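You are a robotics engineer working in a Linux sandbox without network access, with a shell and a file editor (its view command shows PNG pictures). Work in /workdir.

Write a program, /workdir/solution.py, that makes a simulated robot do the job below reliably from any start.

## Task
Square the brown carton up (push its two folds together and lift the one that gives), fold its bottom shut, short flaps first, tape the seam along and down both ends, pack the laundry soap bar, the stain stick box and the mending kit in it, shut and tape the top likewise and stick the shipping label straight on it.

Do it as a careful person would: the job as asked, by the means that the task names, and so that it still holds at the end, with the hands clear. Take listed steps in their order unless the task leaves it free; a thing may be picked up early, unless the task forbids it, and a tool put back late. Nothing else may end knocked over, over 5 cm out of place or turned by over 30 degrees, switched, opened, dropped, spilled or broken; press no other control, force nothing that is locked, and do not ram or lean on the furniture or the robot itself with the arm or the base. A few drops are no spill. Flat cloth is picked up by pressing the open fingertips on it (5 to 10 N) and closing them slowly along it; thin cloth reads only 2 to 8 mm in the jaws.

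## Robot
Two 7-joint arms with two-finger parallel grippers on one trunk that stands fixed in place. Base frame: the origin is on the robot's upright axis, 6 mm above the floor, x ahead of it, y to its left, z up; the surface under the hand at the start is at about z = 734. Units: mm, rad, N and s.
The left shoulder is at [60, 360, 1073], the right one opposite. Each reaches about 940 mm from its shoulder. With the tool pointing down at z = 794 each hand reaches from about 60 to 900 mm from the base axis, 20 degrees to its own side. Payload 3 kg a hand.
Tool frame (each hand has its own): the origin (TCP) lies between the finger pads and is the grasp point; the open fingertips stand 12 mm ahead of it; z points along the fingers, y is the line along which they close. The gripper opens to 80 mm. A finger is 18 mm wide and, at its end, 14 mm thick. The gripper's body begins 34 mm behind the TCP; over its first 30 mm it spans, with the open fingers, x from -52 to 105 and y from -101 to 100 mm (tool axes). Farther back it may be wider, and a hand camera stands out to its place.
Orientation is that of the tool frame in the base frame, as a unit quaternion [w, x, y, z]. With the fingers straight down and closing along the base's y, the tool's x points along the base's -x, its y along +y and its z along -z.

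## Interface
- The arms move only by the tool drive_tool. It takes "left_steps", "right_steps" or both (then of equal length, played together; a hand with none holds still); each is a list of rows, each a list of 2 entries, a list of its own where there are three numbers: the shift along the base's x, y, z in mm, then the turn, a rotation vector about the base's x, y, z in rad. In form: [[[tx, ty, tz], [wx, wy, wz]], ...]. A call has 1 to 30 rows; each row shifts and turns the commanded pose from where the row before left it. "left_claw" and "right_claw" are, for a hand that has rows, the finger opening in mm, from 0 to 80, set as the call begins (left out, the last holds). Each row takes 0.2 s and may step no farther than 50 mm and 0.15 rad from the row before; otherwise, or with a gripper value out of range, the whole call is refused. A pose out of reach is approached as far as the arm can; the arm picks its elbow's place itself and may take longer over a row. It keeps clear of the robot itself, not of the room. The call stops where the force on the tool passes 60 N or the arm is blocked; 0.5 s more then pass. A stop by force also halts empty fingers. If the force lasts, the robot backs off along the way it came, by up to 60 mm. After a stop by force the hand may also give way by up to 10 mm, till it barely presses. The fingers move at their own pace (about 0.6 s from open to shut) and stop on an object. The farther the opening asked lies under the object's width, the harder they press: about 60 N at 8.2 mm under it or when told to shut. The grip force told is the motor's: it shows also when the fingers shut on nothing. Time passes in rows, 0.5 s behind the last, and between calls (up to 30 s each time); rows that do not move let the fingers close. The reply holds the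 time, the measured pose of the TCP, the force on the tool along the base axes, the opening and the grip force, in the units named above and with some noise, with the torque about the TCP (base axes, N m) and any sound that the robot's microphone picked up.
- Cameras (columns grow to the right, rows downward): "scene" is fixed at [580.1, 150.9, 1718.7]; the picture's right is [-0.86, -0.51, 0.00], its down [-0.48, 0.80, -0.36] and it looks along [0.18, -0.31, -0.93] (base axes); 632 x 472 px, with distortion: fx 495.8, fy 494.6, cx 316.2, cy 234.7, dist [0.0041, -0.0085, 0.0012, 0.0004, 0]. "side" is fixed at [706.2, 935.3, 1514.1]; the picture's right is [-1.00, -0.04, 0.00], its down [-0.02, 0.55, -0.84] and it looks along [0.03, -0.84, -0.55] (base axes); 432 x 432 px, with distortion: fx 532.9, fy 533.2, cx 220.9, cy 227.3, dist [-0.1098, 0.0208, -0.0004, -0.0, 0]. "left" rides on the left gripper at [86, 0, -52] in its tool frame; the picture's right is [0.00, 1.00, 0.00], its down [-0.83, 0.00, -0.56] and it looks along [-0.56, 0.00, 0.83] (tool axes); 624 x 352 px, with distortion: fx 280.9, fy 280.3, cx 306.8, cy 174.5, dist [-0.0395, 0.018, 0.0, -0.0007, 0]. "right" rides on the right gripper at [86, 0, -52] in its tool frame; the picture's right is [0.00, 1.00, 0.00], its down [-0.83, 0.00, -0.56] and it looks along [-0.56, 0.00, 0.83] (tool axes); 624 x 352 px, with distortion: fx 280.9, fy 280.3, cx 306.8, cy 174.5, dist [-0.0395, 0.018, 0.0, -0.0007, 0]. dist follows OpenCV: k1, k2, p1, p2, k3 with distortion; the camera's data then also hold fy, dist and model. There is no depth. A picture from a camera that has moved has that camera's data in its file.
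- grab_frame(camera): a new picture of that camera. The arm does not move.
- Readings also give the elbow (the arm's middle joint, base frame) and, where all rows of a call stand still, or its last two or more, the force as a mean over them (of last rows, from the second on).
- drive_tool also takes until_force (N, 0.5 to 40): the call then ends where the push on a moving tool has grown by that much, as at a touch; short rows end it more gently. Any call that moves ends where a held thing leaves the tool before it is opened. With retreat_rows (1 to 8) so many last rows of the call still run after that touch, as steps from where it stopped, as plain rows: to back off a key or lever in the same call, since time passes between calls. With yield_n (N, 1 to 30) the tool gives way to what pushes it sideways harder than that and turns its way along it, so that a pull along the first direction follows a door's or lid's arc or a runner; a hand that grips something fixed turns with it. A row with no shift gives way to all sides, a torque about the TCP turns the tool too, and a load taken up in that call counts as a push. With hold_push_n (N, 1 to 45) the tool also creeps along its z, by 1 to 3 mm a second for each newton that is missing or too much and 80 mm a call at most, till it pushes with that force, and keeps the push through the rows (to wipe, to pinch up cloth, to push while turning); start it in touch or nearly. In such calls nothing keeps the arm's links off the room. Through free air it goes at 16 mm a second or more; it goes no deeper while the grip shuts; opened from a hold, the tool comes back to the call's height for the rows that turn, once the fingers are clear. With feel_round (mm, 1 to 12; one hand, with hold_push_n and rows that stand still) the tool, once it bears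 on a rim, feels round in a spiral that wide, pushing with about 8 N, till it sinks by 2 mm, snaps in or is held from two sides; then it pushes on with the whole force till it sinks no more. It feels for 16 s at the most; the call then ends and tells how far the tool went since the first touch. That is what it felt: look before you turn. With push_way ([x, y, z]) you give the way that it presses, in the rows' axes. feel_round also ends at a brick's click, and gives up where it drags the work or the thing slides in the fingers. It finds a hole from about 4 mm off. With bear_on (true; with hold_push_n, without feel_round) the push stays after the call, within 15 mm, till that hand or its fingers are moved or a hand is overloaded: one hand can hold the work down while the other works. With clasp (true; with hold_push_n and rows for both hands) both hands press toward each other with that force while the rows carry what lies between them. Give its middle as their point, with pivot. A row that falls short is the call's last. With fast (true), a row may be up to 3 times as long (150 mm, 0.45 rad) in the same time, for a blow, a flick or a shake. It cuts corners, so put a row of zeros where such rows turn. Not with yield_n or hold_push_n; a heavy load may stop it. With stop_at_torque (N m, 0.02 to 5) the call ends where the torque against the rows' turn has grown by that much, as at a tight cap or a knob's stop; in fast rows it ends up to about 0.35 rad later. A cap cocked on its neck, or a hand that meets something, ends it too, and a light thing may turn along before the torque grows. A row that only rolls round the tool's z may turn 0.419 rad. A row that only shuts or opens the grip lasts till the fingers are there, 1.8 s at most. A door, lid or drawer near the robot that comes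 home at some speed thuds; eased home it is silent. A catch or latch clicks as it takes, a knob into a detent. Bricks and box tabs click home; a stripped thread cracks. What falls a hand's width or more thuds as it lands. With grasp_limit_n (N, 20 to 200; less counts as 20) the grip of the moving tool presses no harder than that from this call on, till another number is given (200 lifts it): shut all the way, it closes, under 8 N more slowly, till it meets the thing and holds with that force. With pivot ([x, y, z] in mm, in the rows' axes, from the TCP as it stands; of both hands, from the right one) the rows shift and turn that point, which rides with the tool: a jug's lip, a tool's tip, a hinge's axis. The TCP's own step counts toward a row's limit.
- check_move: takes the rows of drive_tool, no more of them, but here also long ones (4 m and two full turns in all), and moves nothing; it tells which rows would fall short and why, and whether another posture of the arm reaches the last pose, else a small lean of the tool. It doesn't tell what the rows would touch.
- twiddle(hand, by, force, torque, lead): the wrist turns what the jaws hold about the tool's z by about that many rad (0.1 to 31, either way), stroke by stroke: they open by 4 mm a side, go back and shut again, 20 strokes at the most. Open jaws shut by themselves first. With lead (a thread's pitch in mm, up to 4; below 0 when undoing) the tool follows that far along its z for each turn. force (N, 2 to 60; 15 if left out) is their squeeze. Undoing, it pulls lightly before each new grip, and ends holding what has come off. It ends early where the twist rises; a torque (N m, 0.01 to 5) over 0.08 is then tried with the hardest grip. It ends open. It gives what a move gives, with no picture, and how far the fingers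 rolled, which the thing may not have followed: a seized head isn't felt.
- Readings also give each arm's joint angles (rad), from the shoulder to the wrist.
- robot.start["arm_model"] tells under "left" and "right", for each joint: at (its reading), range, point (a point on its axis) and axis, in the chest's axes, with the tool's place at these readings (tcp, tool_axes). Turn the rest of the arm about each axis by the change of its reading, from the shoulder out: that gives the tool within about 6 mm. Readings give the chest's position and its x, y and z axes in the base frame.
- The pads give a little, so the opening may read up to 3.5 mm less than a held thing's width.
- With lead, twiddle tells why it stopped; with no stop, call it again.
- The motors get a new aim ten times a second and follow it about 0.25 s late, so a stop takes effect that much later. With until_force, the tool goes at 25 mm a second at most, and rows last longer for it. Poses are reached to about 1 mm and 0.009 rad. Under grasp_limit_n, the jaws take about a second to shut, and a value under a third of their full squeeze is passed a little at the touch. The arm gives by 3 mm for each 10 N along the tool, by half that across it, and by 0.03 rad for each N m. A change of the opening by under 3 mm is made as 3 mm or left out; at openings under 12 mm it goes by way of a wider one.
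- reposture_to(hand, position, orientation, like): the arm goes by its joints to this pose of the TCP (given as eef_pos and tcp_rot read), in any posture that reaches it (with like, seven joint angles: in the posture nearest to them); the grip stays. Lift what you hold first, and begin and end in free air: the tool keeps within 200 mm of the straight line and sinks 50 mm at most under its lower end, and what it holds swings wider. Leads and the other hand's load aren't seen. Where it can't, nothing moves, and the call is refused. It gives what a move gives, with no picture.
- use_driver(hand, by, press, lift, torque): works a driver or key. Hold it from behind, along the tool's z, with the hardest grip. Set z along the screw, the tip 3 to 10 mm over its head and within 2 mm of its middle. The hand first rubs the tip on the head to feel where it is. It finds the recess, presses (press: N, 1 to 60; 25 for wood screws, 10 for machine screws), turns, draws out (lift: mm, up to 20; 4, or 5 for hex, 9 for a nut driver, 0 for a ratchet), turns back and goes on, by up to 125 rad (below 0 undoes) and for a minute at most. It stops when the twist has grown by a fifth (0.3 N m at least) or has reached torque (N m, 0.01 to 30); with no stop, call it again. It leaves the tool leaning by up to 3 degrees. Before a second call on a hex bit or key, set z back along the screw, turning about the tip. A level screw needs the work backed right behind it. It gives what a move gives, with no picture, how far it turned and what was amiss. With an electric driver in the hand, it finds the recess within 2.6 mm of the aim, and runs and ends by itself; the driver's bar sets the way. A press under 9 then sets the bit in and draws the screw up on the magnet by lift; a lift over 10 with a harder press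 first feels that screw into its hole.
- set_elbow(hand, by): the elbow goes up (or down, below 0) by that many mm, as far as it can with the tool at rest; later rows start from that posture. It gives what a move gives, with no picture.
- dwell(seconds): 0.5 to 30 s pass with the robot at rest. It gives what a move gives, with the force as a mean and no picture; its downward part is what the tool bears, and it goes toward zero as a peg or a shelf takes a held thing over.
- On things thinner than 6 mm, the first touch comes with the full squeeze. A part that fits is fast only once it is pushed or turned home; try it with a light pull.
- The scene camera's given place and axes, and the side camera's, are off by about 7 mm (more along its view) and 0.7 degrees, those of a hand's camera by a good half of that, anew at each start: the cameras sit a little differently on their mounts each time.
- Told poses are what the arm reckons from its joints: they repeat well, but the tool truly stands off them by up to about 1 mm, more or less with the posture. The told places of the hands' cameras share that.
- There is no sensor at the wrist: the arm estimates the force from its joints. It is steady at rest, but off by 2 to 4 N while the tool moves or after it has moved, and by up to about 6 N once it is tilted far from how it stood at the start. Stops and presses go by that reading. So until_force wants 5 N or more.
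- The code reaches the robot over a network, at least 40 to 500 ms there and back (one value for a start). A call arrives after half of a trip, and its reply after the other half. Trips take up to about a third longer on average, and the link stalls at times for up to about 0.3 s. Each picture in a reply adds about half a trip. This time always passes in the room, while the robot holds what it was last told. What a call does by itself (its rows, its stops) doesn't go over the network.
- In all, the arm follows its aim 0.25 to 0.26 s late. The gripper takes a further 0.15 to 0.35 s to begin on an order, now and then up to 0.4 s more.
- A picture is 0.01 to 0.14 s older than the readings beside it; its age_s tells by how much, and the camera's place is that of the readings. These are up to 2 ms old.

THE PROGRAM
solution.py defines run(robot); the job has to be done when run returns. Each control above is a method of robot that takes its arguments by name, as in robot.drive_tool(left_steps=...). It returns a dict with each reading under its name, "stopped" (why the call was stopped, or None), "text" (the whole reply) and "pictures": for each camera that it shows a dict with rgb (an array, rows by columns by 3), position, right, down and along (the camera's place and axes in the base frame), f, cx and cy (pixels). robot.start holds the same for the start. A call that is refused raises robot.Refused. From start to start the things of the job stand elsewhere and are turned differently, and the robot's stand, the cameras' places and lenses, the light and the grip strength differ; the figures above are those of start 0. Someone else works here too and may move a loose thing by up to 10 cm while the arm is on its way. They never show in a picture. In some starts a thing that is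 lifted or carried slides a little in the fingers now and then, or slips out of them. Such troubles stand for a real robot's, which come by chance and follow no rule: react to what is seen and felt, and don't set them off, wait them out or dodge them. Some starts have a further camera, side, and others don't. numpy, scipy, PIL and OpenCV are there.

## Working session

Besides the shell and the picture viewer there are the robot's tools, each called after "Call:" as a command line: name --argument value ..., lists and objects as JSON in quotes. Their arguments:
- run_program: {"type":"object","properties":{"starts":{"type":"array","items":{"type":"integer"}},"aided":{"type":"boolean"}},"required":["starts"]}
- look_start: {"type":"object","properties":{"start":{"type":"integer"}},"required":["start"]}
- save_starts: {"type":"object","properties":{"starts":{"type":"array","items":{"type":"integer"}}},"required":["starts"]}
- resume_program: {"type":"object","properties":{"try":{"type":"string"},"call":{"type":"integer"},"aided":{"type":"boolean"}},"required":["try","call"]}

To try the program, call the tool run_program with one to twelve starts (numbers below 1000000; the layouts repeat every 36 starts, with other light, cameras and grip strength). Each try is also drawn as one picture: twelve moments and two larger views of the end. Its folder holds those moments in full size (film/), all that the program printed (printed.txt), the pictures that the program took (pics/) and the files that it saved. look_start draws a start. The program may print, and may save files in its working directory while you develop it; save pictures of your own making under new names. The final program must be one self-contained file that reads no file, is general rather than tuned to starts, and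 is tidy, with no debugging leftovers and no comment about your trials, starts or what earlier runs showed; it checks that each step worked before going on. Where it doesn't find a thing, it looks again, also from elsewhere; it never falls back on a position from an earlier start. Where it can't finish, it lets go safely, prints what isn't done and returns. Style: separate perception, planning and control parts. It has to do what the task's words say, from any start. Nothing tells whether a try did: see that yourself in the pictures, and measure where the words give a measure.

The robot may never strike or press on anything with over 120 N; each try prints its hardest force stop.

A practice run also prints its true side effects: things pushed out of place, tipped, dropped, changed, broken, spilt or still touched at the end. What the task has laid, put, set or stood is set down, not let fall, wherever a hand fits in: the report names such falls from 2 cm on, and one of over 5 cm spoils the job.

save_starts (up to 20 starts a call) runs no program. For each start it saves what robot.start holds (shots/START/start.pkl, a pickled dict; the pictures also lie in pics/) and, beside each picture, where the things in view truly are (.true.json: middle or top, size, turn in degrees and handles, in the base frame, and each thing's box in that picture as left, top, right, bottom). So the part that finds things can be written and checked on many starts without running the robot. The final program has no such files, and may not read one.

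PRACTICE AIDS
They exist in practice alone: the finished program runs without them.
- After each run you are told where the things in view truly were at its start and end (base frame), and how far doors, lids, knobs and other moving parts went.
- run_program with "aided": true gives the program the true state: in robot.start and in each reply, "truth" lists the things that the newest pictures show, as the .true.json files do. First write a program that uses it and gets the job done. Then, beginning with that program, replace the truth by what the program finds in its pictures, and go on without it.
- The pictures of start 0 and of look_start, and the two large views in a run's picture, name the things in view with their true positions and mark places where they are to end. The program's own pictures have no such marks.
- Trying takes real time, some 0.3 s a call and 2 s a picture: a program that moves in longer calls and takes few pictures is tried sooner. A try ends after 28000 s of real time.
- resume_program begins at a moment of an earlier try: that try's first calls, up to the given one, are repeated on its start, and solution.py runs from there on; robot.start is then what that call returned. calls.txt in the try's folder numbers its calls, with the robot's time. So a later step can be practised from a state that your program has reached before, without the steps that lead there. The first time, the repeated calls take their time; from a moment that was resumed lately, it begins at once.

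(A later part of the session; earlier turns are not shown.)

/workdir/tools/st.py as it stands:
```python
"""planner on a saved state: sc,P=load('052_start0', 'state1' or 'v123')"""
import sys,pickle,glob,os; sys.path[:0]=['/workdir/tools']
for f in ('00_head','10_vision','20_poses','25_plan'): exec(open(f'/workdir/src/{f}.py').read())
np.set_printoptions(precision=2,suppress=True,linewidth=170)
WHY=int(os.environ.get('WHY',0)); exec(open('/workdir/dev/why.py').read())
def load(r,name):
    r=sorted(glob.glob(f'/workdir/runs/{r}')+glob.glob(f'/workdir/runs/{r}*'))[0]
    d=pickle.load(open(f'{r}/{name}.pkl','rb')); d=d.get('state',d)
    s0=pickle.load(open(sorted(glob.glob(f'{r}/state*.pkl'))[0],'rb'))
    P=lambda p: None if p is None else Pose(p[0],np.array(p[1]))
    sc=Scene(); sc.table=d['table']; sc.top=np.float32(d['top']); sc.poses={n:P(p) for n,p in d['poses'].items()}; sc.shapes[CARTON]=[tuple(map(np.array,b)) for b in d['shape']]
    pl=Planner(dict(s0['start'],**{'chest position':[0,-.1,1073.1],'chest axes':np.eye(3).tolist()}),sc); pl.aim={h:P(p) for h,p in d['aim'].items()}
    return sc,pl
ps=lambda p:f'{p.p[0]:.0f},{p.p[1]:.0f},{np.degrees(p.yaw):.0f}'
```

Call:
run_program --starts '[79,95,91,98,93,103,72,73,75,76,77,78]' --aided true

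```text
start 79: the program ran to its end; ended at 1220 s after 524 calls; force stops 0; side effects: none; picture: runs/103_start79/film.png
truly, at the start (base frame, mm): brown carton middle [540.0, -236.0, 735.0], turned -87.0 degrees; laundry soap bar middle [470.0, -1.0, 751.0], turned 158.0 degrees; brown carton inside top [495.0, -238.0, 822.0], turned -87.0 degrees; stain stick box middle [527.0, 77.0, 752.0], turned 177.0 degrees; mending kit middle [616.0, -24.0, 748.0], turned -24.0 degrees; shipping label middle [791.0, -1.0, 809.0], turned -83.0 degrees; brown carton back bottom flap middle [454.0, -410.0, 745.0], turned to 0.0 degrees (shut 90.0, open 0.0); brown carton back wall middle [548.0, -405.0, 745.0], turned to 178.0 degrees (shut 90.0, open 0.0); brown carton front bottom flap middle [446.0, -240.0, 735.0], turned to 0.0 degrees (shut 90.0, open 0.0); brown carton right bottom flap middle [460.0, -445.0, 738.0], turned to -0.0 degrees (shut 90.0, open 0.0); brown carton left bottom flap middle [448.0, -205.0, 742.0], turned to 0.0 degrees (shut 90.0, open 0.0); brown carton right wall middle [550.0, -440.0, 738.0], turned to 2.0 degrees (shut 90.0, open 0.0); brown carton left wall middle [538.0, -200.0, 742.0], turned to 2.0 degrees (shut 90.0, open 0.0); brown carton back top flap middle [642.0, -401.0, 745.0], turned to 0.0 degrees (shut 90.0, open 0.0); brown carton front top flap middle [634.0, -231.0, 735.0], turned to 0.0 degrees (shut 90.0, open 0.0); brown carton left top flap middle [628.0, -196.0, 742.0], turned to 0.0 degrees (shut 90.0, open 0.0)
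truly, at the end (base frame, mm): brown carton middle [526.0, -185.0, 786.0], turned 15.0 degrees; laundry soap bar middle [571.0, -246.0, 757.0], turned -75.0 degrees; brown carton inside top [548.0, -269.0, 741.0], turned 15.0 degrees; stain stick box middle [520.0, -244.0, 757.0], turned -74.0 degrees; mending kit middle [548.0, -228.0, 789.0], turned 106.0 degrees; shipping label middle [539.0, -225.0, 839.0], turned -74.0 degrees; blue tape gun middle [609.0, -595.0, 763.0], turned 6.0 degrees; brown carton left top flap middle [474.0, -287.0, 833.0], turned to 90.0 degrees (shut 90.0, open 0.0); brown carton back top flap middle [564.0, -310.0, 836.0], turned to 90.2 degrees (shut 90.0, open 0.0); brown carton left wall middle [433.0, -300.0, 786.0], turned to 88.3 degrees (shut 90.0, open 0.0); brown carton back wall middle [575.0, -352.0, 786.0], turned to 91.7 degrees (shut 90.0, open 0.0)
truly, parts that move: brown carton back bottom flap turns from 90 (shut) to 0 (open) degrees: 0 at the start, -0.6 to 90.3 on the way, 90 at the end; brown carton back wall turns from 90 (shut) to 0 (open) degrees: 178 at the start, 45 to 178 on the way, 91.7 at the end; brown carton front bottom flap turns from 90 (shut) to 0 (open) degrees: 0 at the start, 0 to 90.3 on the way, 90 at the end; brown carton right bottom flap turns from 90 (shut) to 0 (open) degrees: -0 at the start, -0 to 152.9 on the way, 89.7 at the end; brown carton left bottom flap turns from 90 (shut) to 0 (open) degrees: 0 at the start, 0 to 151.7 on the way, 89.7 at the end; brown carton right wall turns from 90 (shut) to 0 (open) degrees: 2 at the start, 2 to 135 on the way, 88.3 at the end; brown carton left wall turns from 90 (shut) to 0 (open) degrees: 2 at the start, 2 to 135 on the way, 88.3 at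 the end; brown carton back top flap turns from 90 (shut) to 0 (open) degrees: 0 at the start, -0.4 to 90.4 on the way, 90.2 at the end
ALL DONE sim 1220s real 1272s

start 95: the program ran to its end; ended at 1554 s after 644 calls; force stops 0; side effects: none; picture: runs/103_start95/film.png
truly, at the start (base frame, mm): brown carton middle [722.0, -29.0, 749.0], turned -89.0 degrees; laundry soap bar middle [685.0, 180.0, 764.0], turned 99.0 degrees; brown carton inside top [677.0, -30.0, 836.0], turned -89.0 degrees; stain stick box middle [727.0, 282.0, 765.0], turned 25.0 degrees; mending kit middle [770.0, 171.0, 761.0], turned -107.0 degrees; shipping label middle [902.0, 271.0, 822.0], turned -90.0 degrees; brown carton back bottom flap middle [631.0, -201.0, 759.0], turned to 0.0 degrees (shut 90.0, open 0.0); brown carton right bottom flap middle [636.0, -236.0, 752.0], turned to -0.0 degrees (shut 90.0, open 0.0); brown carton front bottom flap middle [628.0, -31.0, 749.0], turned to 0.0 degrees (shut 90.0, open 0.0); brown carton left bottom flap middle [631.0, 4.0, 756.0], turned to 0.0 degrees (shut 90.0, open 0.0); brown carton back wall middle [725.0, -199.0, 759.0], turned to 178.0 degrees (shut 90.0, open 0.0); brown carton left wall middle [721.0, 6.0, 756.0], turned to 2.0 degrees (shut 90.0, open 0.0); brown carton back top flap middle [819.0, -198.0, 759.0], turned to 0.0 degrees (shut 90.0, open 0.0); brown carton front top flap middle [816.0, -28.0, 749.0], turned to 0.0 degrees (shut 90.0, open 0.0); brown carton left top flap middle [811.0, 7.0, 756.0], turned to 0.0 degrees (shut 90.0, open 0.0); label feeder middle [928.0, 271.0, 785.0], turned -90.0 degrees
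truly, at the end (base frame, mm): brown carton middle [733.0, 8.0, 800.0], turned -15.0 degrees; laundry soap bar middle [730.0, -107.0, 770.0], turned -105.0 degrees; brown carton inside top [710.0, -76.0, 755.0], turned -15.0 degrees; stain stick box middle [679.0, -100.0, 771.0], turned -105.0 degrees; mending kit middle [708.0, -117.0, 802.0], turned -103.0 degrees; shipping label middle [719.0, -34.0, 852.0], turned -105.0 degrees
truly, parts that move: brown carton back bottom flap turns from 90 (shut) to 0 (open) degrees: 0 at the start, -0.2 to 90.3 on the way, 90 at the end; brown carton right bottom flap turns from 90 (shut) to 0 (open) degrees: -0 at the start, -0 to 152.4 on the way, 89.7 at the end; brown carton front bottom flap turns from 90 (shut) to 0 (open) degrees: 0 at the start, -0.3 to 90.3 on the way, 90 at the end; brown carton left bottom flap turns from 90 (shut) to 0 (open) degrees: 0 at the start, 0 to 152.5 on the way, 89.7 at the end; brown carton back wall turns from 90 (shut) to 0 (open) degrees: 178 at the start, 45 to 178 on the way, 92.1 at the end; brown carton left wall turns from 90 (shut) to 0 (open) degrees: 2 at the start, 2 to 135 on the way, 87.9 at the end; brown carton back top flap turns from 90 (shut) to 0 (open) degrees: 0 at the start, -0.3 to 90.4 on the way, 90.2 at the end; brown carton front top flap turns from 90 (shut) to 0 (open) degrees: 0 at the start, 0 to 90.3 on the way, 90.2 at the end
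ALL DONE sim 1553s real 1520s

start 91: the program ran to its end; ended at 1470 s after 678 calls; force stops 0; side effects: none; picture: runs/103_start91/film.png
truly, at the start (base frame, mm): brown carton middle [691.0, -92.0, 750.0], turned -96.0 degrees; laundry soap bar middle [641.0, 93.0, 766.0], turned -50.0 degrees; brown carton inside top [646.0, -87.0, 837.0], turned -96.0 degrees; stain stick box middle [641.0, 195.0, 767.0], turned -6.0 degrees; mending kit middle [745.0, 179.0, 763.0], turned -96.0 degrees; shipping label middle [847.0, 147.0, 824.0], turned -96.0 degrees; brown carton back bottom flap middle [579.0, -251.0, 760.0], turned to 0.0 degrees (shut 90.0, open 0.0); brown carton right bottom flap middle [580.0, -286.0, 753.0], turned to -0.0 degrees (shut 90.0, open 0.0); brown carton back wall middle [673.0, -261.0, 760.0], turned to 178.0 degrees (shut 90.0, open 0.0); brown carton front bottom flap middle [598.0, -82.0, 750.0], turned to 0.0 degrees (shut 90.0, open 0.0); brown carton right wall middle [669.0, -296.0, 753.0], turned to 2.0 degrees (shut 90.0, open 0.0); brown carton left bottom flap middle [605.0, -48.0, 757.0], turned to 0.0 degrees (shut 90.0, open 0.0); brown carton left wall middle [695.0, -57.0, 757.0], turned to 2.0 degrees (shut 90.0, open 0.0); brown carton back top flap middle [766.0, -271.0, 760.0], turned to 0.0 degrees (shut 90.0, open 0.0); brown carton right top flap middle [758.0, -306.0, 753.0], turned to -0.0 degrees (shut 90.0, open 0.0); label feeder middle [873.0, 145.0, 786.0], turned -96.0 degrees
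truly, at the end (base frame, mm): brown carton middle [704.0, 1.0, 801.0], turned -11.0 degrees; laundry soap bar middle [712.0, -107.0, 772.0], turned -100.0 degrees; brown carton inside top [688.0, -84.0, 757.0], turned -11.0 degrees; stain stick box middle [662.0, -115.0, 772.0], turned -99.0 degrees; mending kit middle [693.0, -127.0, 804.0], turned -98.0 degrees; shipping label middle [699.0, -40.0, 854.0], turned -100.0 degrees; blue tape gun middle [669.0, -528.0, 778.0], turned 4.0 degrees
truly, parts that move: brown carton back bottom flap turns from 90 (shut) to 0 (open) degrees: 0 at the start, 0 to 90.3 on the way, 90 at the end; brown carton right bottom flap turns from 90 (shut) to 0 (open) degrees: -0 at the start, -0 to 152.7 on the way, 89.7 at the end; brown carton back wall turns from 90 (shut) to 0 (open) degrees: 178 at the start, 45 to 178 on the way, 92.2 at the end; brown carton front bottom flap turns from 90 (shut) to 0 (open) degrees: 0 at the start, -0.1 to 90.3 on the way, 90 at the end; brown carton right wall turns from 90 (shut) to 0 (open) degrees: 2 at the start, 2 to 135 on the way, 87.8 at the end; brown carton left bottom flap turns from 90 (shut) to 0 (open) degrees: 0 at the start, 0 to 152.6 on the way, 89.7 at the end; brown carton left wall turns from 90 (shut) to 0 (open) degrees: 2 at the start, 2 to 135 on the way, 87.8 at the end; brown carton back top flap turns from 90 (shut) to 0 (open) degrees: 0 at the start, -0.3 to 90.3 on the way, 90.2 at the end
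ALL DONE sim 1470s real 1505s

start 98: the program ran to its end; ended at 3723 s after 2110 calls; force stops 0; side effects: none; picture: runs/103_start98/film.png
truly, at the start (base frame, mm): brown carton middle [672.0, -69.0, 745.0], turned -99.0 degrees; laundry soap bar middle [589.0, 138.0, 760.0], turned -122.0 degrees; brown carton inside top [628.0, -62.0, 832.0], turned -99.0 degrees; stain stick box middle [619.0, 234.0, 761.0], turned -3.0 degrees; mending kit middle [777.0, 165.0, 757.0], turned -111.0 degrees; shipping label middle [870.0, 146.0, 818.0], turned -96.0 degrees; brown carton back bottom flap middle [553.0, -223.0, 755.0], turned to 0.0 degrees (shut 90.0, open 0.0); brown carton back wall middle [646.0, -237.0, 755.0], turned to 178.0 degrees (shut 90.0, open 0.0); brown carton front bottom flap middle [579.0, -55.0, 745.0], turned to 0.0 degrees (shut 90.0, open 0.0); brown carton left bottom flap middle [588.0, -21.0, 752.0], turned to 0.0 degrees (shut 90.0, open 0.0); brown carton back top flap middle [738.0, -251.0, 755.0], turned to 0.0 degrees (shut 90.0, open 0.0); brown carton left wall middle [677.0, -34.0, 752.0], turned to 2.0 degrees (shut 90.0, open 0.0); brown carton right top flap middle [729.0, -286.0, 748.0], turned to -0.0 degrees (shut 90.0, open 0.0); brown carton front top flap middle [764.0, -84.0, 745.0], turned to 0.0 degrees (shut 90.0, open 0.0); brown carton left top flap middle [766.0, -48.0, 752.0], turned to 0.0 degrees (shut 90.0, open 0.0); blue tape gun middle [727.0, -460.0, 772.0], turned 2.0 degrees
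truly, at the end (base frame, mm): brown carton middle [698.0, 23.0, 796.0], turned -11.0 degrees; laundry soap bar middle [704.0, -80.0, 766.0], turned 80.0 degrees; brown carton inside top [681.0, -62.0, 751.0], turned -11.0 degrees; stain stick box middle [653.0, -87.0, 767.0], turned 81.0 degrees; mending kit middle [685.0, -100.0, 798.0], turned -99.0 degrees; shipping label middle [697.0, -20.0, 848.0], turned -102.0 degrees
truly, parts that move: brown carton back bottom flap turns from 90 (shut) to 0 (open) degrees: 0 at the start, -0.3 to 90.3 on the way, 90 at the end; brown carton back wall turns from 90 (shut) to 0 (open) degrees: 178 at the start, 45 to 178 on the way, 92.2 at the end; brown carton front bottom flap turns from 90 (shut) to 0 (open) degrees: 0 at the start, 0 to 90.3 on the way, 90 at the end; brown carton left bottom flap turns from 90 (shut) to 0 (open) degrees: 0 at the start, 0 to 152.7 on the way, 89.7 at the end; brown carton back top flap turns from 90 (shut) to 0 (open) degrees: 0 at the start, -0.6 to 90.4 on the way, 90.2 at the end; brown carton left wall turns from 90 (shut) to 0 (open) degrees: 2 at the start, 2 to 135 on the way, 87.8 at the end; brown carton right top flap turns from 90 (shut) to 0 (open) degrees: -0 at the start, -0 to 154 on the way, 92.3 at the end; brown carton front top flap turns from 90 (shut) to 0 (open) degrees: 0 at the start, 0 to 90.3 on the way, 90.2 at the end
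ALL DONE sim 3723s real 2932s

start 93: the program ran to its end; ended at 1590 s after 681 calls; force stops 0; side effects: none; picture: runs/103_start93/film.png
truly, at the start (base frame, mm): brown carton middle [631.0, -192.0, 745.0], turned -100.0 degrees; laundry soap bar middle [496.0, 2.0, 760.0], turned -180.0 degrees; brown carton inside top [587.0, -184.0, 832.0], turned -100.0 degrees; stain stick box middle [488.0, 76.0, 761.0], turned -10.0 degrees; mending kit middle [629.0, -2.0, 757.0], turned 115.0 degrees; shipping label middle [747.0, 76.0, 819.0], turned -80.0 degrees; brown carton back bottom flap middle [510.0, -344.0, 755.0], turned to 0.0 degrees (shut 90.0, open 0.0); brown carton front bottom flap middle [538.0, -176.0, 745.0], turned to 0.0 degrees (shut 90.0, open 0.0); brown carton left bottom flap middle [548.0, -142.0, 752.0], turned to 0.0 degrees (shut 90.0, open 0.0); brown carton back wall middle [603.0, -359.0, 755.0], turned to 178.0 degrees (shut 90.0, open 0.0); brown carton left wall middle [637.0, -157.0, 752.0], turned to 2.0 degrees (shut 90.0, open 0.0); brown carton back top flap middle [695.0, -375.0, 755.0], turned to 0.0 degrees (shut 90.0, open 0.0); brown carton front top flap middle [723.0, -207.0, 745.0], turned to 0.0 degrees (shut 90.0, open 0.0); brown carton left top flap middle [725.0, -172.0, 752.0], turned to 0.0 degrees (shut 90.0, open 0.0); label feeder middle [772.0, 80.0, 781.0], turned -80.0 degrees
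truly, at the end (base frame, mm): brown carton middle [507.0, -147.0, 796.0], turned 19.0 degrees; laundry soap bar middle [555.0, -207.0, 766.0], turned 110.0 degrees; brown carton inside top [536.0, -229.0, 751.0], turned 19.0 degrees; stain stick box middle [503.0, -207.0, 767.0], turned -68.0 degrees; mending kit middle [531.0, -189.0, 798.0], turned -69.0 degrees; shipping label middle [522.0, -187.0, 848.0], turned -70.0 degrees; brown carton left top flap middle [464.0, -253.0, 842.0], turned to 90.4 degrees (shut 90.0, open 0.0); brown carton left wall middle [424.0, -269.0, 796.0], turned to 88.0 degrees (shut 90.0, open 0.0); blue tape gun middle [671.0, -649.0, 772.0], turned 7.0 degrees; brown carton back top flap middle [556.0, -268.0, 846.0], turned to 90.2 degrees (shut 90.0, open 0.0); brown carton back wall middle [570.0, -309.0, 796.0], turned to 92.0 degrees (shut 90.0, open 0.0)
truly, parts that move: brown carton back bottom flap turns from 90 (shut) to 0 (open) degrees: 0 at the start, -0.3 to 90.3 on the way, 90 at the end; brown carton front bottom flap turns from 90 (shut) to 0 (open) degrees: 0 at the start, 0 to 90.4 on the way, 90 at the end; brown carton left bottom flap turns from 90 (shut) to 0 (open) degrees: 0 at the start, 0 to 154.1 on the way, 89.7 at the end; brown carton back wall turns from 90 (shut) to 0 (open) degrees: 178 at the start, 45 to 178 on the way, 92 at the end; brown carton left wall turns from 90 (shut) to 0 (open) degrees: 2 at the start, 2 to 135 on the way, 88 at the end; brown carton back top flap turns from 90 (shut) to 0 (open) degrees: 0 at the start, -0.5 to 90.4 on the way, 90.2 at the end; brown carton front top flap turns from 90 (shut) to 0 (open) degrees: 0 at the start, -0.5 to 90.4 on the way, 90.2 at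 the end; brown carton left top flap turns from 90 (shut) to 0 (open) degrees: 0 at the start, 0 to 150.7 on the way, 90.4 at the end
ALL DONE sim 1590s real 1604s

start 103: the program ran to its end; ended at 1550 s after 666 calls; force stops 0; side effects: none; picture: runs/103_start103/film.png
truly, at the start (base frame, mm): brown carton middle [528.0, -252.0, 745.0], turned -76.0 degrees; laundry soap bar middle [588.0, -69.0, 761.0], turned -5.0 degrees; brown carton inside top [485.0, -263.0, 832.0], turned -76.0 degrees; stain stick box middle [530.0, 29.0, 762.0], turned -50.0 degrees; mending kit middle [633.0, 20.0, 758.0], turned -83.0 degrees; shipping label middle [723.0, -15.0, 819.0], turned -98.0 degrees; brown carton back bottom flap middle [480.0, -440.0, 755.0], turned to 0.0 degrees (shut 90.0, open 0.0); brown carton back wall middle [571.0, -416.0, 755.0], turned to 178.0 degrees (shut 90.0, open 0.0); brown carton back top flap middle [662.0, -393.0, 755.0], turned to 0.0 degrees (shut 90.0, open 0.0); brown carton front bottom flap middle [438.0, -275.0, 745.0], turned to 0.0 degrees (shut 90.0, open 0.0); brown carton left bottom flap middle [433.0, -240.0, 752.0], turned to 0.0 degrees (shut 90.0, open 0.0); brown carton left wall middle [520.0, -218.0, 752.0], turned to 2.0 degrees (shut 90.0, open 0.0); label feeder middle [749.0, -19.0, 781.0], turned -98.0 degrees; brown carton front top flap middle [619.0, -229.0, 745.0], turned to 0.0 degrees (shut 90.0, open 0.0); brown carton left top flap middle [607.0, -195.0, 752.0], turned to 0.0 degrees (shut 90.0, open 0.0); blue tape gun middle [561.0, -684.0, 773.0], turned -7.0 degrees
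truly, at the end (base frame, mm): brown carton middle [519.0, -229.0, 796.0], turned 10.0 degrees; laundry soap bar middle [551.0, -284.0, 767.0], turned -79.0 degrees; brown carton inside top [534.0, -314.0, 752.0], turned 10.0 degrees; stain stick box middle [504.0, -286.0, 767.0], turned -79.0 degrees; mending kit middle [532.0, -275.0, 799.0], turned -81.0 degrees; shipping label middle [521.0, -270.0, 849.0], turned -79.0 degrees; brown carton left top flap middle [456.0, -329.0, 842.0], turned to 90.6 degrees (shut 90.0, open 0.0); brown carton back top flap middle [540.0, -358.0, 847.0], turned to 90.2 degrees (shut 90.0, open 0.0); blue tape gun middle [564.0, -685.0, 773.0], turned -8.0 degrees; brown carton back wall middle [547.0, -400.0, 796.0], turned to 89.2 degrees (shut 90.0, open 0.0); brown carton left wall middle [413.0, -336.0, 796.0], turned to 90.8 degrees (shut 90.0, open 0.0); brown carton front top flap middle [527.0, -271.0, 847.0], turned to 90.3 degrees (shut 90.0, open 0.0); brown carton left bottom flap middle [456.0, -329.0, 749.0], turned to 89.7 degrees (shut 90.0, open 0.0); brown carton back bottom flap middle [540.0, -358.0, 745.0], turned to 90.0 degrees (shut 90.0, open 0.0); brown carton right top flap middle [611.0, -300.0, 842.0], turned to 91.1 degrees (shut 90.0, open 0.0)
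truly, parts that move: brown carton back bottom flap turns from 90 (shut) to 0 (open) degrees: 0 at the start, -0.1 to 90.4 on the way, 90 at the end; brown carton back wall turns from 90 (shut) to 0 (open) degrees: 178 at the start, 45 to 178 on the way, 89.2 at the end; brown carton back top flap turns from 90 (shut) to 0 (open) degrees: 0 at the start, -0.1 to 90.4 on the way, 90.2 at the end; brown carton front bottom flap turns from 90 (shut) to 0 (open) degrees: 0 at the start, 0 to 90.4 on the way, 90 at the end; brown carton left bottom flap turns from 90 (shut) to 0 (open) degrees: 0 at the start, 0 to 148.9 on the way, 89.7 at the end; brown carton left wall turns from 90 (shut) to 0 (open) degrees: 2 at the start, 2 to 135 on the way, 90.8 at the end; brown carton front top flap turns from 90 (shut) to 0 (open) degrees: 0 at the start, 0 to 90.4 on the way, 90.3 at the end; brown carton left top flap turns from 90 (shut) to 0 (open) degrees: 0 at the start, 0 to 150.9 on the way, 90.6 at the end
ALL DONE sim 1550s real 1535s

start 72: the program ran to its end; ended at 1602 s after 674 calls; force stops 1, the hardest at 68 N; side effects: parcel back top is still touched; parcel front top is still touched; picture: runs/103_start72/film.png
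truly, at the start (base frame, mm): brown carton middle [716.0, -137.0, 735.0], turned -95.0 degrees; laundry soap bar middle [659.0, 50.0, 751.0], turned -174.0 degrees; brown carton inside top [671.0, -133.0, 822.0], turned -95.0 degrees; stain stick box middle [668.0, 144.0, 752.0], turned 12.0 degrees; mending kit middle [778.0, 85.0, 748.0], turned -120.0 degrees; shipping label middle [893.0, 109.0, 809.0], turned -104.0 degrees; brown carton back bottom flap middle [607.0, -297.0, 745.0], turned to 0.0 degrees (shut 90.0, open 0.0); brown carton front bottom flap middle [622.0, -128.0, 735.0], turned to 0.0 degrees (shut 90.0, open 0.0); brown carton back wall middle [700.0, -306.0, 745.0], turned to 178.0 degrees (shut 90.0, open 0.0); brown carton left bottom flap middle [629.0, -94.0, 742.0], turned to 0.0 degrees (shut 90.0, open 0.0); brown carton left wall middle [719.0, -102.0, 742.0], turned to 2.0 degrees (shut 90.0, open 0.0)
truly, at the end (base frame, mm): brown carton middle [676.0, -146.0, 786.0], turned 171.0 degrees; laundry soap bar middle [707.0, -82.0, 757.0], turned -98.0 degrees; brown carton inside top [689.0, -61.0, 741.0], turned 171.0 degrees; stain stick box middle [658.0, -90.0, 758.0], turned 82.0 degrees; mending kit middle [672.0, -96.0, 817.0], turned -9.0 degrees; shipping label middle [893.0, 109.0, 809.0], turned -104.0 degrees; brown carton back top flap middle [690.0, -16.0, 842.0], turned to 83.3 degrees (shut 90.0, open 0.0); brown carton front top flap middle [681.0, -112.0, 863.0], turned to 53.3 degrees (shut 90.0, open 0.0); brown carton right top flap middle [609.0, -46.0, 829.0], turned to 94.7 degrees (shut 90.0, open 0.0); brown carton left top flap middle [764.0, -74.0, 834.0], turned to 89.1 degrees (shut 90.0,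 open 0.0); brown carton back wall middle [697.0, 26.0, 786.0], turned to 92.2 degrees (shut 90.0, open 0.0); brown carton back bottom flap middle [690.0, -17.0, 735.0], turned to 90.0 degrees (shut 90.0, open 0.0); brown carton right wall middle [566.0, -41.0, 786.0], turned to 87.8 degrees (shut 90.0, open 0.0); brown carton front bottom flap middle [683.0, -104.0, 735.0], turned to 90.0 degrees (shut 90.0, open 0.0); brown carton left wall middle [807.0, -79.0, 786.0], turned to 87.8 degrees (shut 90.0, open 0.0); brown carton left bottom flap middle [764.0, -74.0, 739.0], turned to 89.7 degrees (shut 90.0, open 0.0)
truly, parts that move: brown carton back bottom flap turns from 90 (shut) to 0 (open) degrees: 0 at the start, -0.2 to 90.3 on the way, 90 at the end; brown carton front bottom flap turns from 90 (shut) to 0 (open) degrees: 0 at the start, 0 to 90.3 on the way, 90 at the end; brown carton back wall turns from 90 (shut) to 0 (open) degrees: 178 at the start, 45 to 178 on the way, 92.2 at the end; brown carton left bottom flap turns from 90 (shut) to 0 (open) degrees: 0 at the start, 0 to 153.4 on the way, 89.7 at the end; brown carton left wall turns from 90 (shut) to 0 (open) degrees: 2 at the start, 2 to 135 on the way, 87.8 at the end; brown carton right bottom flap turns from 90 (shut) to 0 (open) degrees: -0 at the start, -0 to 151.6 on the way, 89.8 at the end; brown carton back top flap turns from 90 (shut) to 0 (open) degrees: 0 at the start, -2 to 83.3 on the way, 83.3 at the end; brown carton left top flap turns from 90 (shut) to 0 (open) degrees: 0 at the start, 0 to 145.9 on the way, 89.1 at the end
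FAILED step 9 call 674: Stopped stopped in row 10 (right hand): the force on the tool passed its limit at 68 N (the readings are from after the stop); the commanded pose is now the m sim 1602s real 1410s

start 73: the program ran to its end; ended at 1372 s after 554 calls; force stops 0; side effects: none; picture: runs/103_start73/film.png
truly, at the start (base frame, mm): brown carton middle [583.0, 7.0, 751.0], turned -93.0 degrees; laundry soap bar middle [420.0, 140.0, 766.0], turned -88.0 degrees; brown carton inside top [539.0, 9.0, 838.0], turned -93.0 degrees; stain stick box middle [449.0, 238.0, 767.0], turned 16.0 degrees; mending kit middle [571.0, 213.0, 763.0], turned -86.0 degrees; shipping label middle [675.0, 252.0, 824.0], turned -109.0 degrees; label feeder middle [700.0, 243.0, 787.0], turned -109.0 degrees; brown carton back bottom flap middle [481.0, -158.0, 761.0], turned to 0.0 degrees (shut 90.0, open 0.0); brown carton back wall middle [575.0, -163.0, 761.0], turned to 178.0 degrees (shut 90.0, open 0.0); brown carton right bottom flap middle [483.0, -193.0, 754.0], turned to -0.0 degrees (shut 90.0, open 0.0); brown carton right wall middle [573.0, -198.0, 754.0], turned to 2.0 degrees (shut 90.0, open 0.0); brown carton back top flap middle [668.0, -167.0, 761.0], turned to 0.0 degrees (shut 90.0, open 0.0); brown carton right top flap middle [663.0, -202.0, 754.0], turned to -0.0 degrees (shut 90.0, open 0.0); brown carton front bottom flap middle [490.0, 12.0, 751.0], turned to 0.0 degrees (shut 90.0, open 0.0); brown carton left bottom flap middle [495.0, 47.0, 758.0], turned to 0.0 degrees (shut 90.0, open 0.0); brown carton left wall middle [585.0, 42.0, 758.0], turned to 2.0 degrees (shut 90.0, open 0.0)
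truly, at the end (base frame, mm): brown carton middle [629.0, -47.0, 802.0], turned 180.0 degrees; laundry soap bar middle [649.0, 23.0, 772.0], turned 90.0 degrees; brown carton inside top [630.0, 39.0, 757.0], turned 180.0 degrees; stain stick box middle [603.0, 6.0, 773.0], turned 90.0 degrees; mending kit middle [622.0, -1.0, 805.0], turned 90.0 degrees; shipping label middle [625.0, 86.0, 854.0], turned -90.0 degrees
truly, parts that move: brown carton back bottom flap turns from 90 (shut) to 0 (open) degrees: 0 at the start, 0 to 90.3 on the way, 90 at the end; brown carton back wall turns from 90 (shut) to 0 (open) degrees: 178 at the start, 45 to 178 on the way, 91.4 at the end; brown carton right bottom flap turns from 90 (shut) to 0 (open) degrees: -0 at the start, -0 to 149.5 on the way, 89.7 at the end; brown carton right wall turns from 90 (shut) to 0 (open) degrees: 2 at the start, 2 to 135 on the way, 88.6 at the end; brown carton back top flap turns from 90 (shut) to 0 (open) degrees: 0 at the start, -0.4 to 90.4 on the way, 90.3 at the end; brown carton right top flap turns from 90 (shut) to 0 (open) degrees: -0 at the start, -0 to 149.8 on the way, 90 at the end; brown carton front bottom flap turns from 90 (shut) to 0 (open) degrees: 0 at the start, 0 to 90.3 on the way, 90 at the end; brown carton left bottom flap turns from 90 (shut) to 0 (open) degrees: 0 at the start, 0 to 150.8 on the way, 89.7 at the end
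ALL DONE sim 1372s real 1424s

start 75: the program ran to its end; ended at 1728 s after 696 calls; force stops 0; side effects: none; picture: runs/103_start75/film.png
truly, at the start (base frame, mm): brown carton middle [733.0, -156.0, 733.0], turned -93.0 degrees; laundry soap bar middle [771.0, 35.0, 748.0], turned -1.0 degrees; brown carton inside top [688.0, -153.0, 820.0], turned -93.0 degrees; stain stick box middle [643.0, 35.0, 749.0], turned 3.0 degrees; mending kit middle [716.0, 131.0, 745.0], turned -55.0 degrees; shipping label middle [920.0, 140.0, 806.0], turned -70.0 degrees; brown carton back bottom flap middle [630.0, -320.0, 743.0], turned to 0.0 degrees (shut 90.0, open 0.0); brown carton right bottom flap middle [632.0, -356.0, 736.0], turned to -0.0 degrees (shut 90.0, open 0.0); brown carton front bottom flap middle [639.0, -151.0, 733.0], turned to 0.0 degrees (shut 90.0, open 0.0); brown carton back wall middle [724.0, -325.0, 743.0], turned to 178.0 degrees (shut 90.0, open 0.0); brown carton left bottom flap middle [645.0, -116.0, 740.0], turned to 0.0 degrees (shut 90.0, open 0.0); brown carton right wall middle [722.0, -361.0, 736.0], turned to 2.0 degrees (shut 90.0, open 0.0); label feeder middle [945.0, 149.0, 769.0], turned -70.0 degrees; brown carton left wall middle [735.0, -121.0, 740.0], turned to 2.0 degrees (shut 90.0, open 0.0)
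truly, at the end (base frame, mm): brown carton middle [724.0, -70.0, 784.0], turned -10.0 degrees; laundry soap bar middle [732.0, -186.0, 754.0], turned 80.0 degrees; brown carton inside top [709.0, -155.0, 739.0], turned -10.0 degrees; stain stick box middle [685.0, -186.0, 755.0], turned 80.0 degrees; mending kit middle [701.0, -196.0, 786.0], turned -98.0 degrees; shipping label middle [715.0, -112.0, 836.0], turned -99.0 degrees
truly, parts that move: brown carton back bottom flap turns from 90 (shut) to 0 (open) degrees: 0 at the start, -0.2 to 90.3 on the way, 90 at the end; brown carton right bottom flap turns from 90 (shut) to 0 (open) degrees: -0 at the start, -0 to 150.3 on the way, 89.7 at the end; brown carton front bottom flap turns from 90 (shut) to 0 (open) degrees: 0 at the start, -0.3 to 90.3 on the way, 90 at the end; brown carton back wall turns from 90 (shut) to 0 (open) degrees: 178 at the start, 45 to 178 on the way, 92.3 at the end; brown carton left bottom flap turns from 90 (shut) to 0 (open) degrees: 0 at the start, 0 to 151.1 on the way, 89.7 at the end; brown carton right wall turns from 90 (shut) to 0 (open) degrees: 2 at the start, 2 to 135 on the way, 87.7 at the end; brown carton left wall turns from 90 (shut) to 0 (open) degrees: 2 at the start, 2 to 135 on the way, 87.7 at the end; brown carton right top flap turns from 90 (shut) to 0 (open) degrees: -0 at the start, -0 to 149.2 on the way, 89.9 at the end
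ALL DONE sim 1728s real 1610s

start 76: the program ran to its end; ended at 1410 s after 563 calls; force stops 0; side effects: none; picture: runs/103_start76/film.png
truly, at the start (base frame, mm): brown carton middle [639.0, -221.0, 748.0], turned -103.0 degrees; laundry soap bar middle [577.0, -14.0, 763.0], turned 161.0 degrees; brown carton inside top [596.0, -211.0, 835.0], turned -103.0 degrees; stain stick box middle [554.0, 94.0, 764.0], turned 159.0 degrees; mending kit middle [661.0, 114.0, 760.0], turned -93.0 degrees; shipping label middle [759.0, 27.0, 822.0], turned -103.0 degrees; brown carton back wall middle [601.0, -387.0, 758.0], turned to 178.0 degrees (shut 90.0, open 0.0); brown carton back bottom flap middle [510.0, -366.0, 758.0], turned to 0.0 degrees (shut 90.0, open 0.0); brown carton right wall middle [593.0, -421.0, 751.0], turned to 2.0 degrees (shut 90.0, open 0.0); brown carton right bottom flap middle [505.0, -401.0, 751.0], turned to -0.0 degrees (shut 90.0, open 0.0); label feeder middle [785.0, 21.0, 784.0], turned -103.0 degrees; brown carton back top flap middle [692.0, -408.0, 758.0], turned to 0.0 degrees (shut 90.0, open 0.0); brown carton front bottom flap middle [548.0, -200.0, 748.0], turned to 0.0 degrees (shut 90.0, open 0.0); brown carton right top flap middle [681.0, -441.0, 751.0], turned to -0.0 degrees (shut 90.0, open 0.0); brown carton left wall middle [647.0, -187.0, 755.0], turned to 2.0 degrees (shut 90.0, open 0.0); brown carton left bottom flap middle [559.0, -167.0, 755.0], turned to 0.0 degrees (shut 90.0, open 0.0)
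truly, at the end (base frame, mm): brown carton middle [732.0, -49.0, 799.0], turned -15.0 degrees; laundry soap bar middle [688.0, -143.0, 769.0], turned 75.0 degrees; stain stick box middle [730.0, -171.0, 770.0], turned -104.0 degrees; mending kit middle [696.0, -171.0, 801.0], turned 76.0 degrees; shipping label middle [723.0, -88.0, 851.0], turned -104.0 degrees
truly, parts that move: brown carton back wall turns from 90 (shut) to 0 (open) degrees: 178 at the start, 45 to 178 on the way, 92 at the end; brown carton back bottom flap turns from 90 (shut) to 0 (open) degrees: 0 at the start, -0.6 to 90.3 on the way, 90 at the end; brown carton right wall turns from 90 (shut) to 0 (open) degrees: 2 at the start, 2 to 135 on the way, 88 at the end; brown carton right bottom flap turns from 90 (shut) to 0 (open) degrees: -0 at the start, -0 to 150.8 on the way, 89.7 at the end; brown carton back top flap turns from 90 (shut) to 0 (open) degrees: 0 at the start, -0.5 to 90.3 on the way, 90.2 at the end; brown carton front bottom flap turns from 90 (shut) to 0 (open) degrees: 0 at the start, -0.2 to 90.3 on the way, 90 at the end; brown carton right top flap turns from 90 (shut) to 0 (open) degrees: -0 at the start, -0 to 148.5 on the way, 89.9 at the end; brown carton left wall turns from 90 (shut) to 0 (open) degrees: 2 at the start, 2 to 135 on the way, 88 at the end
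ALL DONE sim 1410s real 1449s

start 77: the program ran to its end; ended at 1294 s after 545 calls; force stops 0; side effects: none; picture: runs/103_start77/film.png
truly, at the start (base frame, mm): brown carton middle [677.0, -107.0, 746.0], turned -87.0 degrees; laundry soap bar middle [543.0, 58.0, 761.0], turned 34.0 degrees; brown carton inside top [633.0, -109.0, 832.0], turned -87.0 degrees; stain stick box middle [539.0, 174.0, 762.0], turned -4.0 degrees; mending kit middle [695.0, 100.0, 758.0], turned 112.0 degrees; shipping label middle [794.0, 154.0, 819.0], turned -87.0 degrees; label feeder middle [820.0, 156.0, 781.0], turned -87.0 degrees; brown carton back bottom flap middle [592.0, -281.0, 755.0], turned to 0.0 degrees (shut 90.0, open 0.0); brown carton back wall middle [686.0, -276.0, 755.0], turned to 178.0 degrees (shut 90.0, open 0.0); brown carton front bottom flap middle [583.0, -111.0, 746.0], turned to 0.0 degrees (shut 90.0, open 0.0); brown carton left wall middle [675.0, -72.0, 752.0], turned to 2.0 degrees (shut 90.0, open 0.0); brown carton back top flap middle [779.0, -272.0, 755.0], turned to 0.0 degrees (shut 90.0, open 0.0); brown carton left bottom flap middle [586.0, -76.0, 752.0], turned to 0.0 degrees (shut 90.0, open 0.0); brown carton right top flap middle [777.0, -307.0, 749.0], turned to -0.0 degrees (shut 90.0, open 0.0); brown carton left top flap middle [765.0, -67.0, 752.0], turned to 0.0 degrees (shut 90.0, open 0.0); brown carton front top flap middle [771.0, -102.0, 746.0], turned to 0.0 degrees (shut 90.0, open 0.0)
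truly, at the end (base frame, mm): brown carton middle [697.0, 33.0, 796.0], turned -9.0 degrees; laundry soap bar middle [662.0, -64.0, 767.0], turned 81.0 degrees; brown carton inside top [683.0, -52.0, 752.0], turned -9.0 degrees; stain stick box middle [708.0, -86.0, 768.0], turned 82.0 degrees; mending kit middle [676.0, -86.0, 799.0], turned -97.0 degrees; shipping label middle [691.0, -9.0, 849.0], turned -98.0 degrees
truly, parts that move: brown carton back bottom flap turns from 90 (shut) to 0 (open) degrees: 0 at the start, -0.7 to 90.3 on the way, 90 at the end; brown carton back wall turns from 90 (shut) to 0 (open) degrees: 178 at the start, 45 to 178 on the way, 92.2 at the end; brown carton front bottom flap turns from 90 (shut) to 0 (open) degrees: 0 at the start, 0 to 90.3 on the way, 90 at the end; brown carton left wall turns from 90 (shut) to 0 (open) degrees: 2 at the start, 2 to 135 on the way, 87.8 at the end; brown carton back top flap turns from 90 (shut) to 0 (open) degrees: 0 at the start, -0.2 to 90.3 on the way, 90.1 at the end; brown carton left bottom flap turns from 90 (shut) to 0 (open) degrees: 0 at the start, 0 to 152.6 on the way, 89.7 at the end; brown carton right top flap turns from 90 (shut) to 0 (open) degrees: -0 at the start, -0 to 149.3 on the way, 89.9 at the end; brown carton left top flap turns from 90 (shut) to 0 (open) degrees: 0 at the start, -0.2 to 151.8 on the way, 90.9 at the end
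ALL DONE sim 1294s real 1345s

start 78: the program ran to its end; ended at 1511 s after 690 calls; force stops 0; side effects: none; picture: runs/103_start78/film.png
truly, at the start (base frame, mm): brown carton middle [725.0, -70.0, 745.0], turned -94.0 degrees; laundry soap bar middle [719.0, 110.0, 760.0], turned 167.0 degrees; brown carton inside top [680.0, -67.0, 831.0], turned -94.0 degrees; stain stick box middle [627.0, 218.0, 761.0], turned -135.0 degrees; mending kit middle [769.0, 202.0, 757.0], turned -94.0 degrees; shipping label middle [873.0, 175.0, 818.0], turned -94.0 degrees; brown carton back bottom flap middle [619.0, -233.0, 754.0], turned to 0.0 degrees (shut 90.0, open 0.0); brown carton front bottom flap middle [631.0, -64.0, 745.0], turned to 0.0 degrees (shut 90.0, open 0.0); brown carton left bottom flap middle [637.0, -29.0, 751.0], turned to 0.0 degrees (shut 90.0, open 0.0); brown carton right bottom flap middle [620.0, -268.0, 748.0], turned to -0.0 degrees (shut 90.0, open 0.0); brown carton back wall middle [712.0, -240.0, 754.0], turned to 178.0 degrees (shut 90.0, open 0.0); brown carton left wall middle [727.0, -35.0, 751.0], turned to 2.0 degrees (shut 90.0, open 0.0); brown carton right wall middle [710.0, -275.0, 748.0], turned to 2.0 degrees (shut 90.0, open 0.0); brown carton back top flap middle [806.0, -246.0, 754.0], turned to 0.0 degrees (shut 90.0, open 0.0); brown carton front top flap middle [818.0, -77.0, 745.0], turned to 0.0 degrees (shut 90.0, open 0.0); brown carton left top flap middle [817.0, -42.0, 751.0], turned to 0.0 degrees (shut 90.0, open 0.0)
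truly, at the end (base frame, mm): brown carton middle [701.0, 16.0, 795.0], turned -10.0 degrees; laundry soap bar middle [706.0, -99.0, 766.0], turned -101.0 degrees; brown carton inside top [685.0, -70.0, 751.0], turned -10.0 degrees; stain stick box middle [658.0, -97.0, 767.0], turned -100.0 degrees; mending kit middle [687.0, -110.0, 798.0], turned -98.0 degrees; shipping label middle [695.0, -25.0, 848.0], turned -100.0 degrees
truly, parts that move: brown carton back bottom flap turns from 90 (shut) to 0 (open) degrees: 0 at the start, 0 to 90.3 on the way, 90 at the end; brown carton front bottom flap turns from 90 (shut) to 0 (open) degrees: 0 at the start, 0 to 90.3 on the way, 90 at the end; brown carton left bottom flap turns from 90 (shut) to 0 (open) degrees: 0 at the start, 0 to 151.1 on the way, 89.7 at the end; brown carton right bottom flap turns from 90 (shut) to 0 (open) degrees: -0 at the start, -0 to 152.5 on the way, 89.7 at the end; brown carton back wall turns from 90 (shut) to 0 (open) degrees: 178 at the start, 45 to 178 on the way, 92.2 at the end; brown carton left wall turns from 90 (shut) to 0 (open) degrees: 2 at the start, 2 to 135 on the way, 87.8 at the end; brown carton right wall turns from 90 (shut) to 0 (open) degrees: 2 at the start, 2 to 135 on the way, 87.8 at the end; brown carton back top flap turns from 90 (shut) to 0 (open) degrees: 0 at the start, 0 to 90.3 on the way, 90.2 at the end
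ALL DONE sim 1511s real 1481s
```

```bash
cd /workdir; ./py tools/aa.py 103; grep -c "leant" runs/103*/log.txt | grep -v ":0"; grep "!!" runs/103*/log.txt | cut -c1-150; grep "=== STEP" runs/103_start98/log.txt | cut -c1-70 | sed -n 7,10p
```

```text
103_start103   34 [147] travel<run_tape 44/12 q3 1.1 -0.1 |   34 [146] _reposture<_cross 44/12 q3 1.1 -0.1 LEANT [128]
103_start72    27 [146] roll<run_tape 2/51 q3 1.3 0.6 |   79 [150] roll<roll_on_end 2/51 q3 1.3 0.9 
103_start73    30 [147] roll<run_tape 2/51 q3 1.3 0.6 |   78 [520] lay_label<stick_label 0/31 q3 0.3 0.5 
103_start75    34 [621] roll<run_tape 2/51 q3 1.2 0.7 |   82 [582] fold_long_flaps 2/0 q3 0.3 0.2 
103_start76    12 [486] roll<run_tape 2/51 q3 1.3 1.0 |   66 [105] fold_long_flaps 40/0 q3 0.4 -0.5 
103_start77    12 [467] roll<run_tape 2/51 q3 1.2 1.2 |   81 [131] roll<roll_on_end 2/51 q3 1.3 1.0 
103_start78    11 [612] roll<run_tape 2/51 q3 1.2 1.2 |   80 [147] roll<roll_on_end 2/51 q3 1.3 0.9 
103_start79    47 [435] travel<run_tape 44/12 q3 1.1 -0.1 |   47 [436] _reposture<swing_elbow 44/12 q3 1.1 -0.0 
103_start91    24 [600] roll<run_tape 2/51 q3 1.3 1.1 |   77 [106] fold_long_flaps 2/0 q3 0.3 -0.4 
103_start93    34 [133] travel<run_tape 44/12 q3 1.0 -0.1 |   34 [132] _reposture<_cross 44/12 q3 1.0 -0.1 LEANT [149]
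103_start95    24 [568] roll<run_tape 2/51 q3 1.3 0.5 |   71 [572] roll<roll_on_end 2/51 q3 1.3 0.6 
103_start98    10 [2033] roll<run_tape 2/51 q3 1.3 1.3 |   77 [130] roll<roll_on_end 2/51 q3 1.3 0.9 
runs/103_start103/log.txt:1
runs/103_start93/log.txt:1
runs/103_start72/log.txt:  !! Stopped stopped in row 10 (right hand): the force on the tool passed its limit at 68 N (the readin
runs/103_start73/log.txt:  !! Slipped stopped in row 11 (right hand): the held thing left the tool; the commanded pose is now th
runs/103_start75/log.txt:  !! Slipped stopped in row 4 (right hand): the held thing left the tool; the commanded pose is now the
runs/103_start77/log.txt:  !! Slipped stopped in row 3 (right hand): the held thing left the tool; the commanded pose is now the
runs/103_start93/log.txt:  !! Slipped stopped in row 11 (right hand): the held thing left the tool; the commanded pose is now th
runs/103_start98/log.txt:  !! Slipped stopped in row 3 (left hand): the held thing left the tool; the commanded pose is now the 
runs/103_start98/log.txt:  !! Slipped stopped in row 3 (left hand): the held thing left the tool; the commanded pose is now the 
runs/103_start98/log.txt:  !! Slipped stopped in row 4 (left hand): the held thing left the tool; the commanded pose is now the 
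runs/103_start98/log.txt:  !! Slipped stopped in row 4 (left hand): the held thing left the tool; the commanded pose is now the 
runs/103_start98/log.txt:  !! Slipped stopped in row 3 (left hand): the held thing left the tool; the commanded pose is now the 
runs/103_start98/log.txt:  !! Slipped stopped in row 3 (left hand): the held thing left the tool; the commanded pose is now the 
runs/103_start98/log.txt:  !! Slipped stopped in row 3 (left hand): the held thing left the tool; the commanded pose is now the 
runs/103_start98/log.txt:  !! Slipped stopped in row 3 (left hand): the held thing left the tool; the commanded pose is now the 
runs/103_start98/log.txt:  !! Slipped stopped in row 3 (left hand): the held thing left the tool; the commanded pose is now the 
runs/103_start98/log.txt:  !! Slipped stopped in row 4 (left hand): the held thing left the tool; the commanded pose is now the 
runs/103_start98/log.txt:  !! Slipped stopped in row 3 (left hand): the held thing left the tool; the commanded pose is now the 
runs/103_start98/log.txt:  !! Slipped stopped in row 3 (left hand): the held thing left the tool; the commanded pose is now the 
runs/103_start98/log.txt:  !! Slipped stopped in row 4 (left hand): the held thing left the tool; the commanded pose is now the 
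runs/103_start98/log.txt:  !! Slipped stopped in row 3 (left hand): the held thing left the tool; the commanded pose is now the 
runs/103_start98/log.txt:  !! Slipped stopped in row 4 (left hand): the held thing left the tool; the commanded pose is now the 
runs/103_start98/log.txt:  !! Slipped stopped in row 3 (left hand): the held thing left the tool; the commanded pose is now the 
=== STEP 6 turn the carton over call 154 real 533s cpu 32s
=== STEP 7 pack the goods call 184 real 609s cpu 38s
=== STEP 8 fold the top's short flaps call 1969 real 2512s cpu 77s
=== STEP 9 fold the top's long flaps call 1980 real 2539s cpu 78s
```

```bash
cd /workdir && sed -n '/    def pack(self)/,/    def stick_label/p' src/40_job.py; sed -n '/^def stowing/,/^def [a-z_]*(/p' src/20_poses.py | head -50; grep -n "STOW_" src/20_poses.py | head
```

```text
    def pack(self):
        waiting = list(GOODS)
        for _ in range(25):
            for name in waiting:
                self.lay_flat(name)
            names = waiting[:-1] or waiting
            plans = {name: self.planner.good_grip(self.packer, name) for name in names}
            name = next((name for name in names if plans[name]), None)
            if name is None:
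                self.drag(names[0], self.planner.dragging_free(self.packer, names[0]))
                self.eyes.seek(names[0])
            elif self.pack_good(name, plans[name], waiting):
                waiting.remove(name)
                del self.scene.poses[name]
                if waiting:
                    self.gather([name for name in GOODS if name not in waiting])
            if not waiting:
                return
        raise Failure("not packed: " + ", ".join(waiting))

    def pack_good(self, name, plan, loose):
        """One attempt to bring a good into the carton; tells whether it then lies there."""
        arms, hand, (end, lean, play) = self.arms, self.packer, plan.option
        arms.travel(plan.strokes[0]._replace(gap=80))
        known = self.scene.poses[name]
        if self.eyes.update([self.eyes.snap(hand)], *loose):
            return False
        seen = self.scene.poses[name]
        pose, hold = flat(*seen.p, known.yaw + wrap(seen.yaw - known.yaw, np.pi) + end), holding_good(name, lean)
        load = carried(edge_balls(GOODS[name], 0), hold.inverse())
        way = [self.carton @ station for station in stowing(name, len(GOODS) - len(loose), hand)]
        stowed = False
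        try:
            if not self.take_good(name, pose, pose @ hold, GOODS[name][1] + play):
                self.eyes.seek(name)
                return False
            arms.travel(Stroke(hand, way, GOODS[name][1], load), without=[name], twist=.11, open_jaws=False)
            if self.eyes.hangs_well(hand, name, arms.pose(hand) @ hold.inverse()):
                stowed = self.stow(name, way)
        except (Slipped, Stopped):
            pass
        finally:
            with contextlib.suppress(Slipped):
                if arms.holds(hand):
                    arms.set_down(Stroke(hand, [pose @ hold], GOODS[name][1] + play, load), name)
        self.look_inside()
        if len(seen_in_carton(name, self.inside, self.carton)) or (stowed and name == SOAP):
            return True
        try:
            self.eyes.seek(name)
        except Missing:
            if stowed:
                return True
            raise
        return False

    def take_good(self, name, pose, grip, wide):
        """Grips a good, the boxes as lightly as the jaws allow, and lifts it; tells whether it is held."""
        arms, hand, width = self.arms, self.packer, GOODS[name][1]
        for kept in (.75, .75, 0):
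            arms.go(hand, grip + 65 * Z, step=20, jaws={hand: wide})
            if name != SOAP:
                arms.open_in_step(hand, wide)
            arms.go(hand, grip + 24 * Z, step=20, rest=2, jaws={hand: wide})
            if arms.go(hand, grip, step=4, until_force=7) or not self.eyes.lies_between_fingers(hand, name, pose):
                break
            if name == SOAP:
                arms.jaws(hand, width - 2.5)
            else:
                arms.grip_lightly(hand, width)
            least = max(kept * arms.squeeze(hand), .6)
            arms.go(hand, grip + 12 * Z, step=3, rest=5)
            if arms.squeeze(hand) >= least:
                arms.go(hand, grip + 45 * Z, step=10)
                return True
            arms.go(hand, grip + Z, step=4)
            arms.jaws(hand, wide)
        arms.go(hand, grip + 45 * Z, step=10)
        return False

    def stow(self, name, way):
        """Lets a good go in the carton; tells whether it was held all the way."""
        arms, hand = self.arms, self.packer
        try:
            with contextlib.suppress(Slipped):
                arms.go(hand, *way[:-1], step=10, rest=1)
                arms.go(hand, way[-1], step=3, until_force=7)
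            held = arms.holds(hand)
            arms.jaws(hand, GOODS[name][1] + 7)
            return held
        finally:
            arms.go(hand, *[pose for pose in way[-2:1:-1] if pose.p[2] > arms.aim[hand].p[2]], way[2] + 60 * Z, step=12)

    def gather(self, packed):
        """Draws the goods toward the carton's middle till the short flaps can swing past them.

        A closing finger draws a good along, while the hand's body at the end wall keeps the carton from following.
        """
        arms, hand = self.arms, self.packer
        for _ in range(4):
            edge = max((x for name in packed for x, _, _ in seen_in_carton(name, self.inside, self.carton)), key=abs, default=0)
            if abs(edge) <= 52:
                return
            way, gap = gathering(edge)
            way = [self.carton @ pose for pose in way]
            arms.travel(Stroke(hand, way, gap))
            arms.go(hand, *way, step=12, rest=2)
            if arms.press(hand, 4, 14):
                arms.jaws(hand, 13)
            arms.go(hand, arms.aim[hand] + 15 * Z, *way[-2::-1], step=12)
            self.look_inside()

    def look_inside(self):
        self.inside = needed(self.eyes.look(self.carton.p, {self.packer: (0, 30, -30)}, 84, 340) or None, "look into the carton")[0]

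    # Label

    def stick_label(self):
def stowing(name, count, hand):
    """The hand's way down to where it lets a good go after count others.

    The goods keep to the middle, out of the short flaps' way: the second is brought up to the first from the
    side, and the third lies on both.
    """
    first = {STICK: [(15, 12, 130), (21, 12, 88), (21, 12, 40)], SOAP: [(13, 10, 130), (18, 10, 88), (18, 10, 44)]}
    second = [(-9, 0, 150), (-29, -16, 76), (-20, -5, 56)]
    third = [(-8, 0, 130), (-4, 0, 88), (-4, 0, 68)]
    (entry, roll, _), *_ = inside = (first.get(name), second, third)[count]
    way = [(entry, roll, z) for z in (265, 205, 187)] + inside
    return [in_carton(SIDE[hand] * x, SIDE[hand] * roll, z) for x, roll, z in way]


def gathering(edge):
158:STOW_LEAN = 12
164:    tilt = STOW_LEAN - lean
176:    return Pose((x, 32 if z > 200 else 42, z), turn(-Y * rad(roll)) @ axes(vec(0, sin(STOW_LEAN), -cos(STOW_LEAN)), -Y))
```

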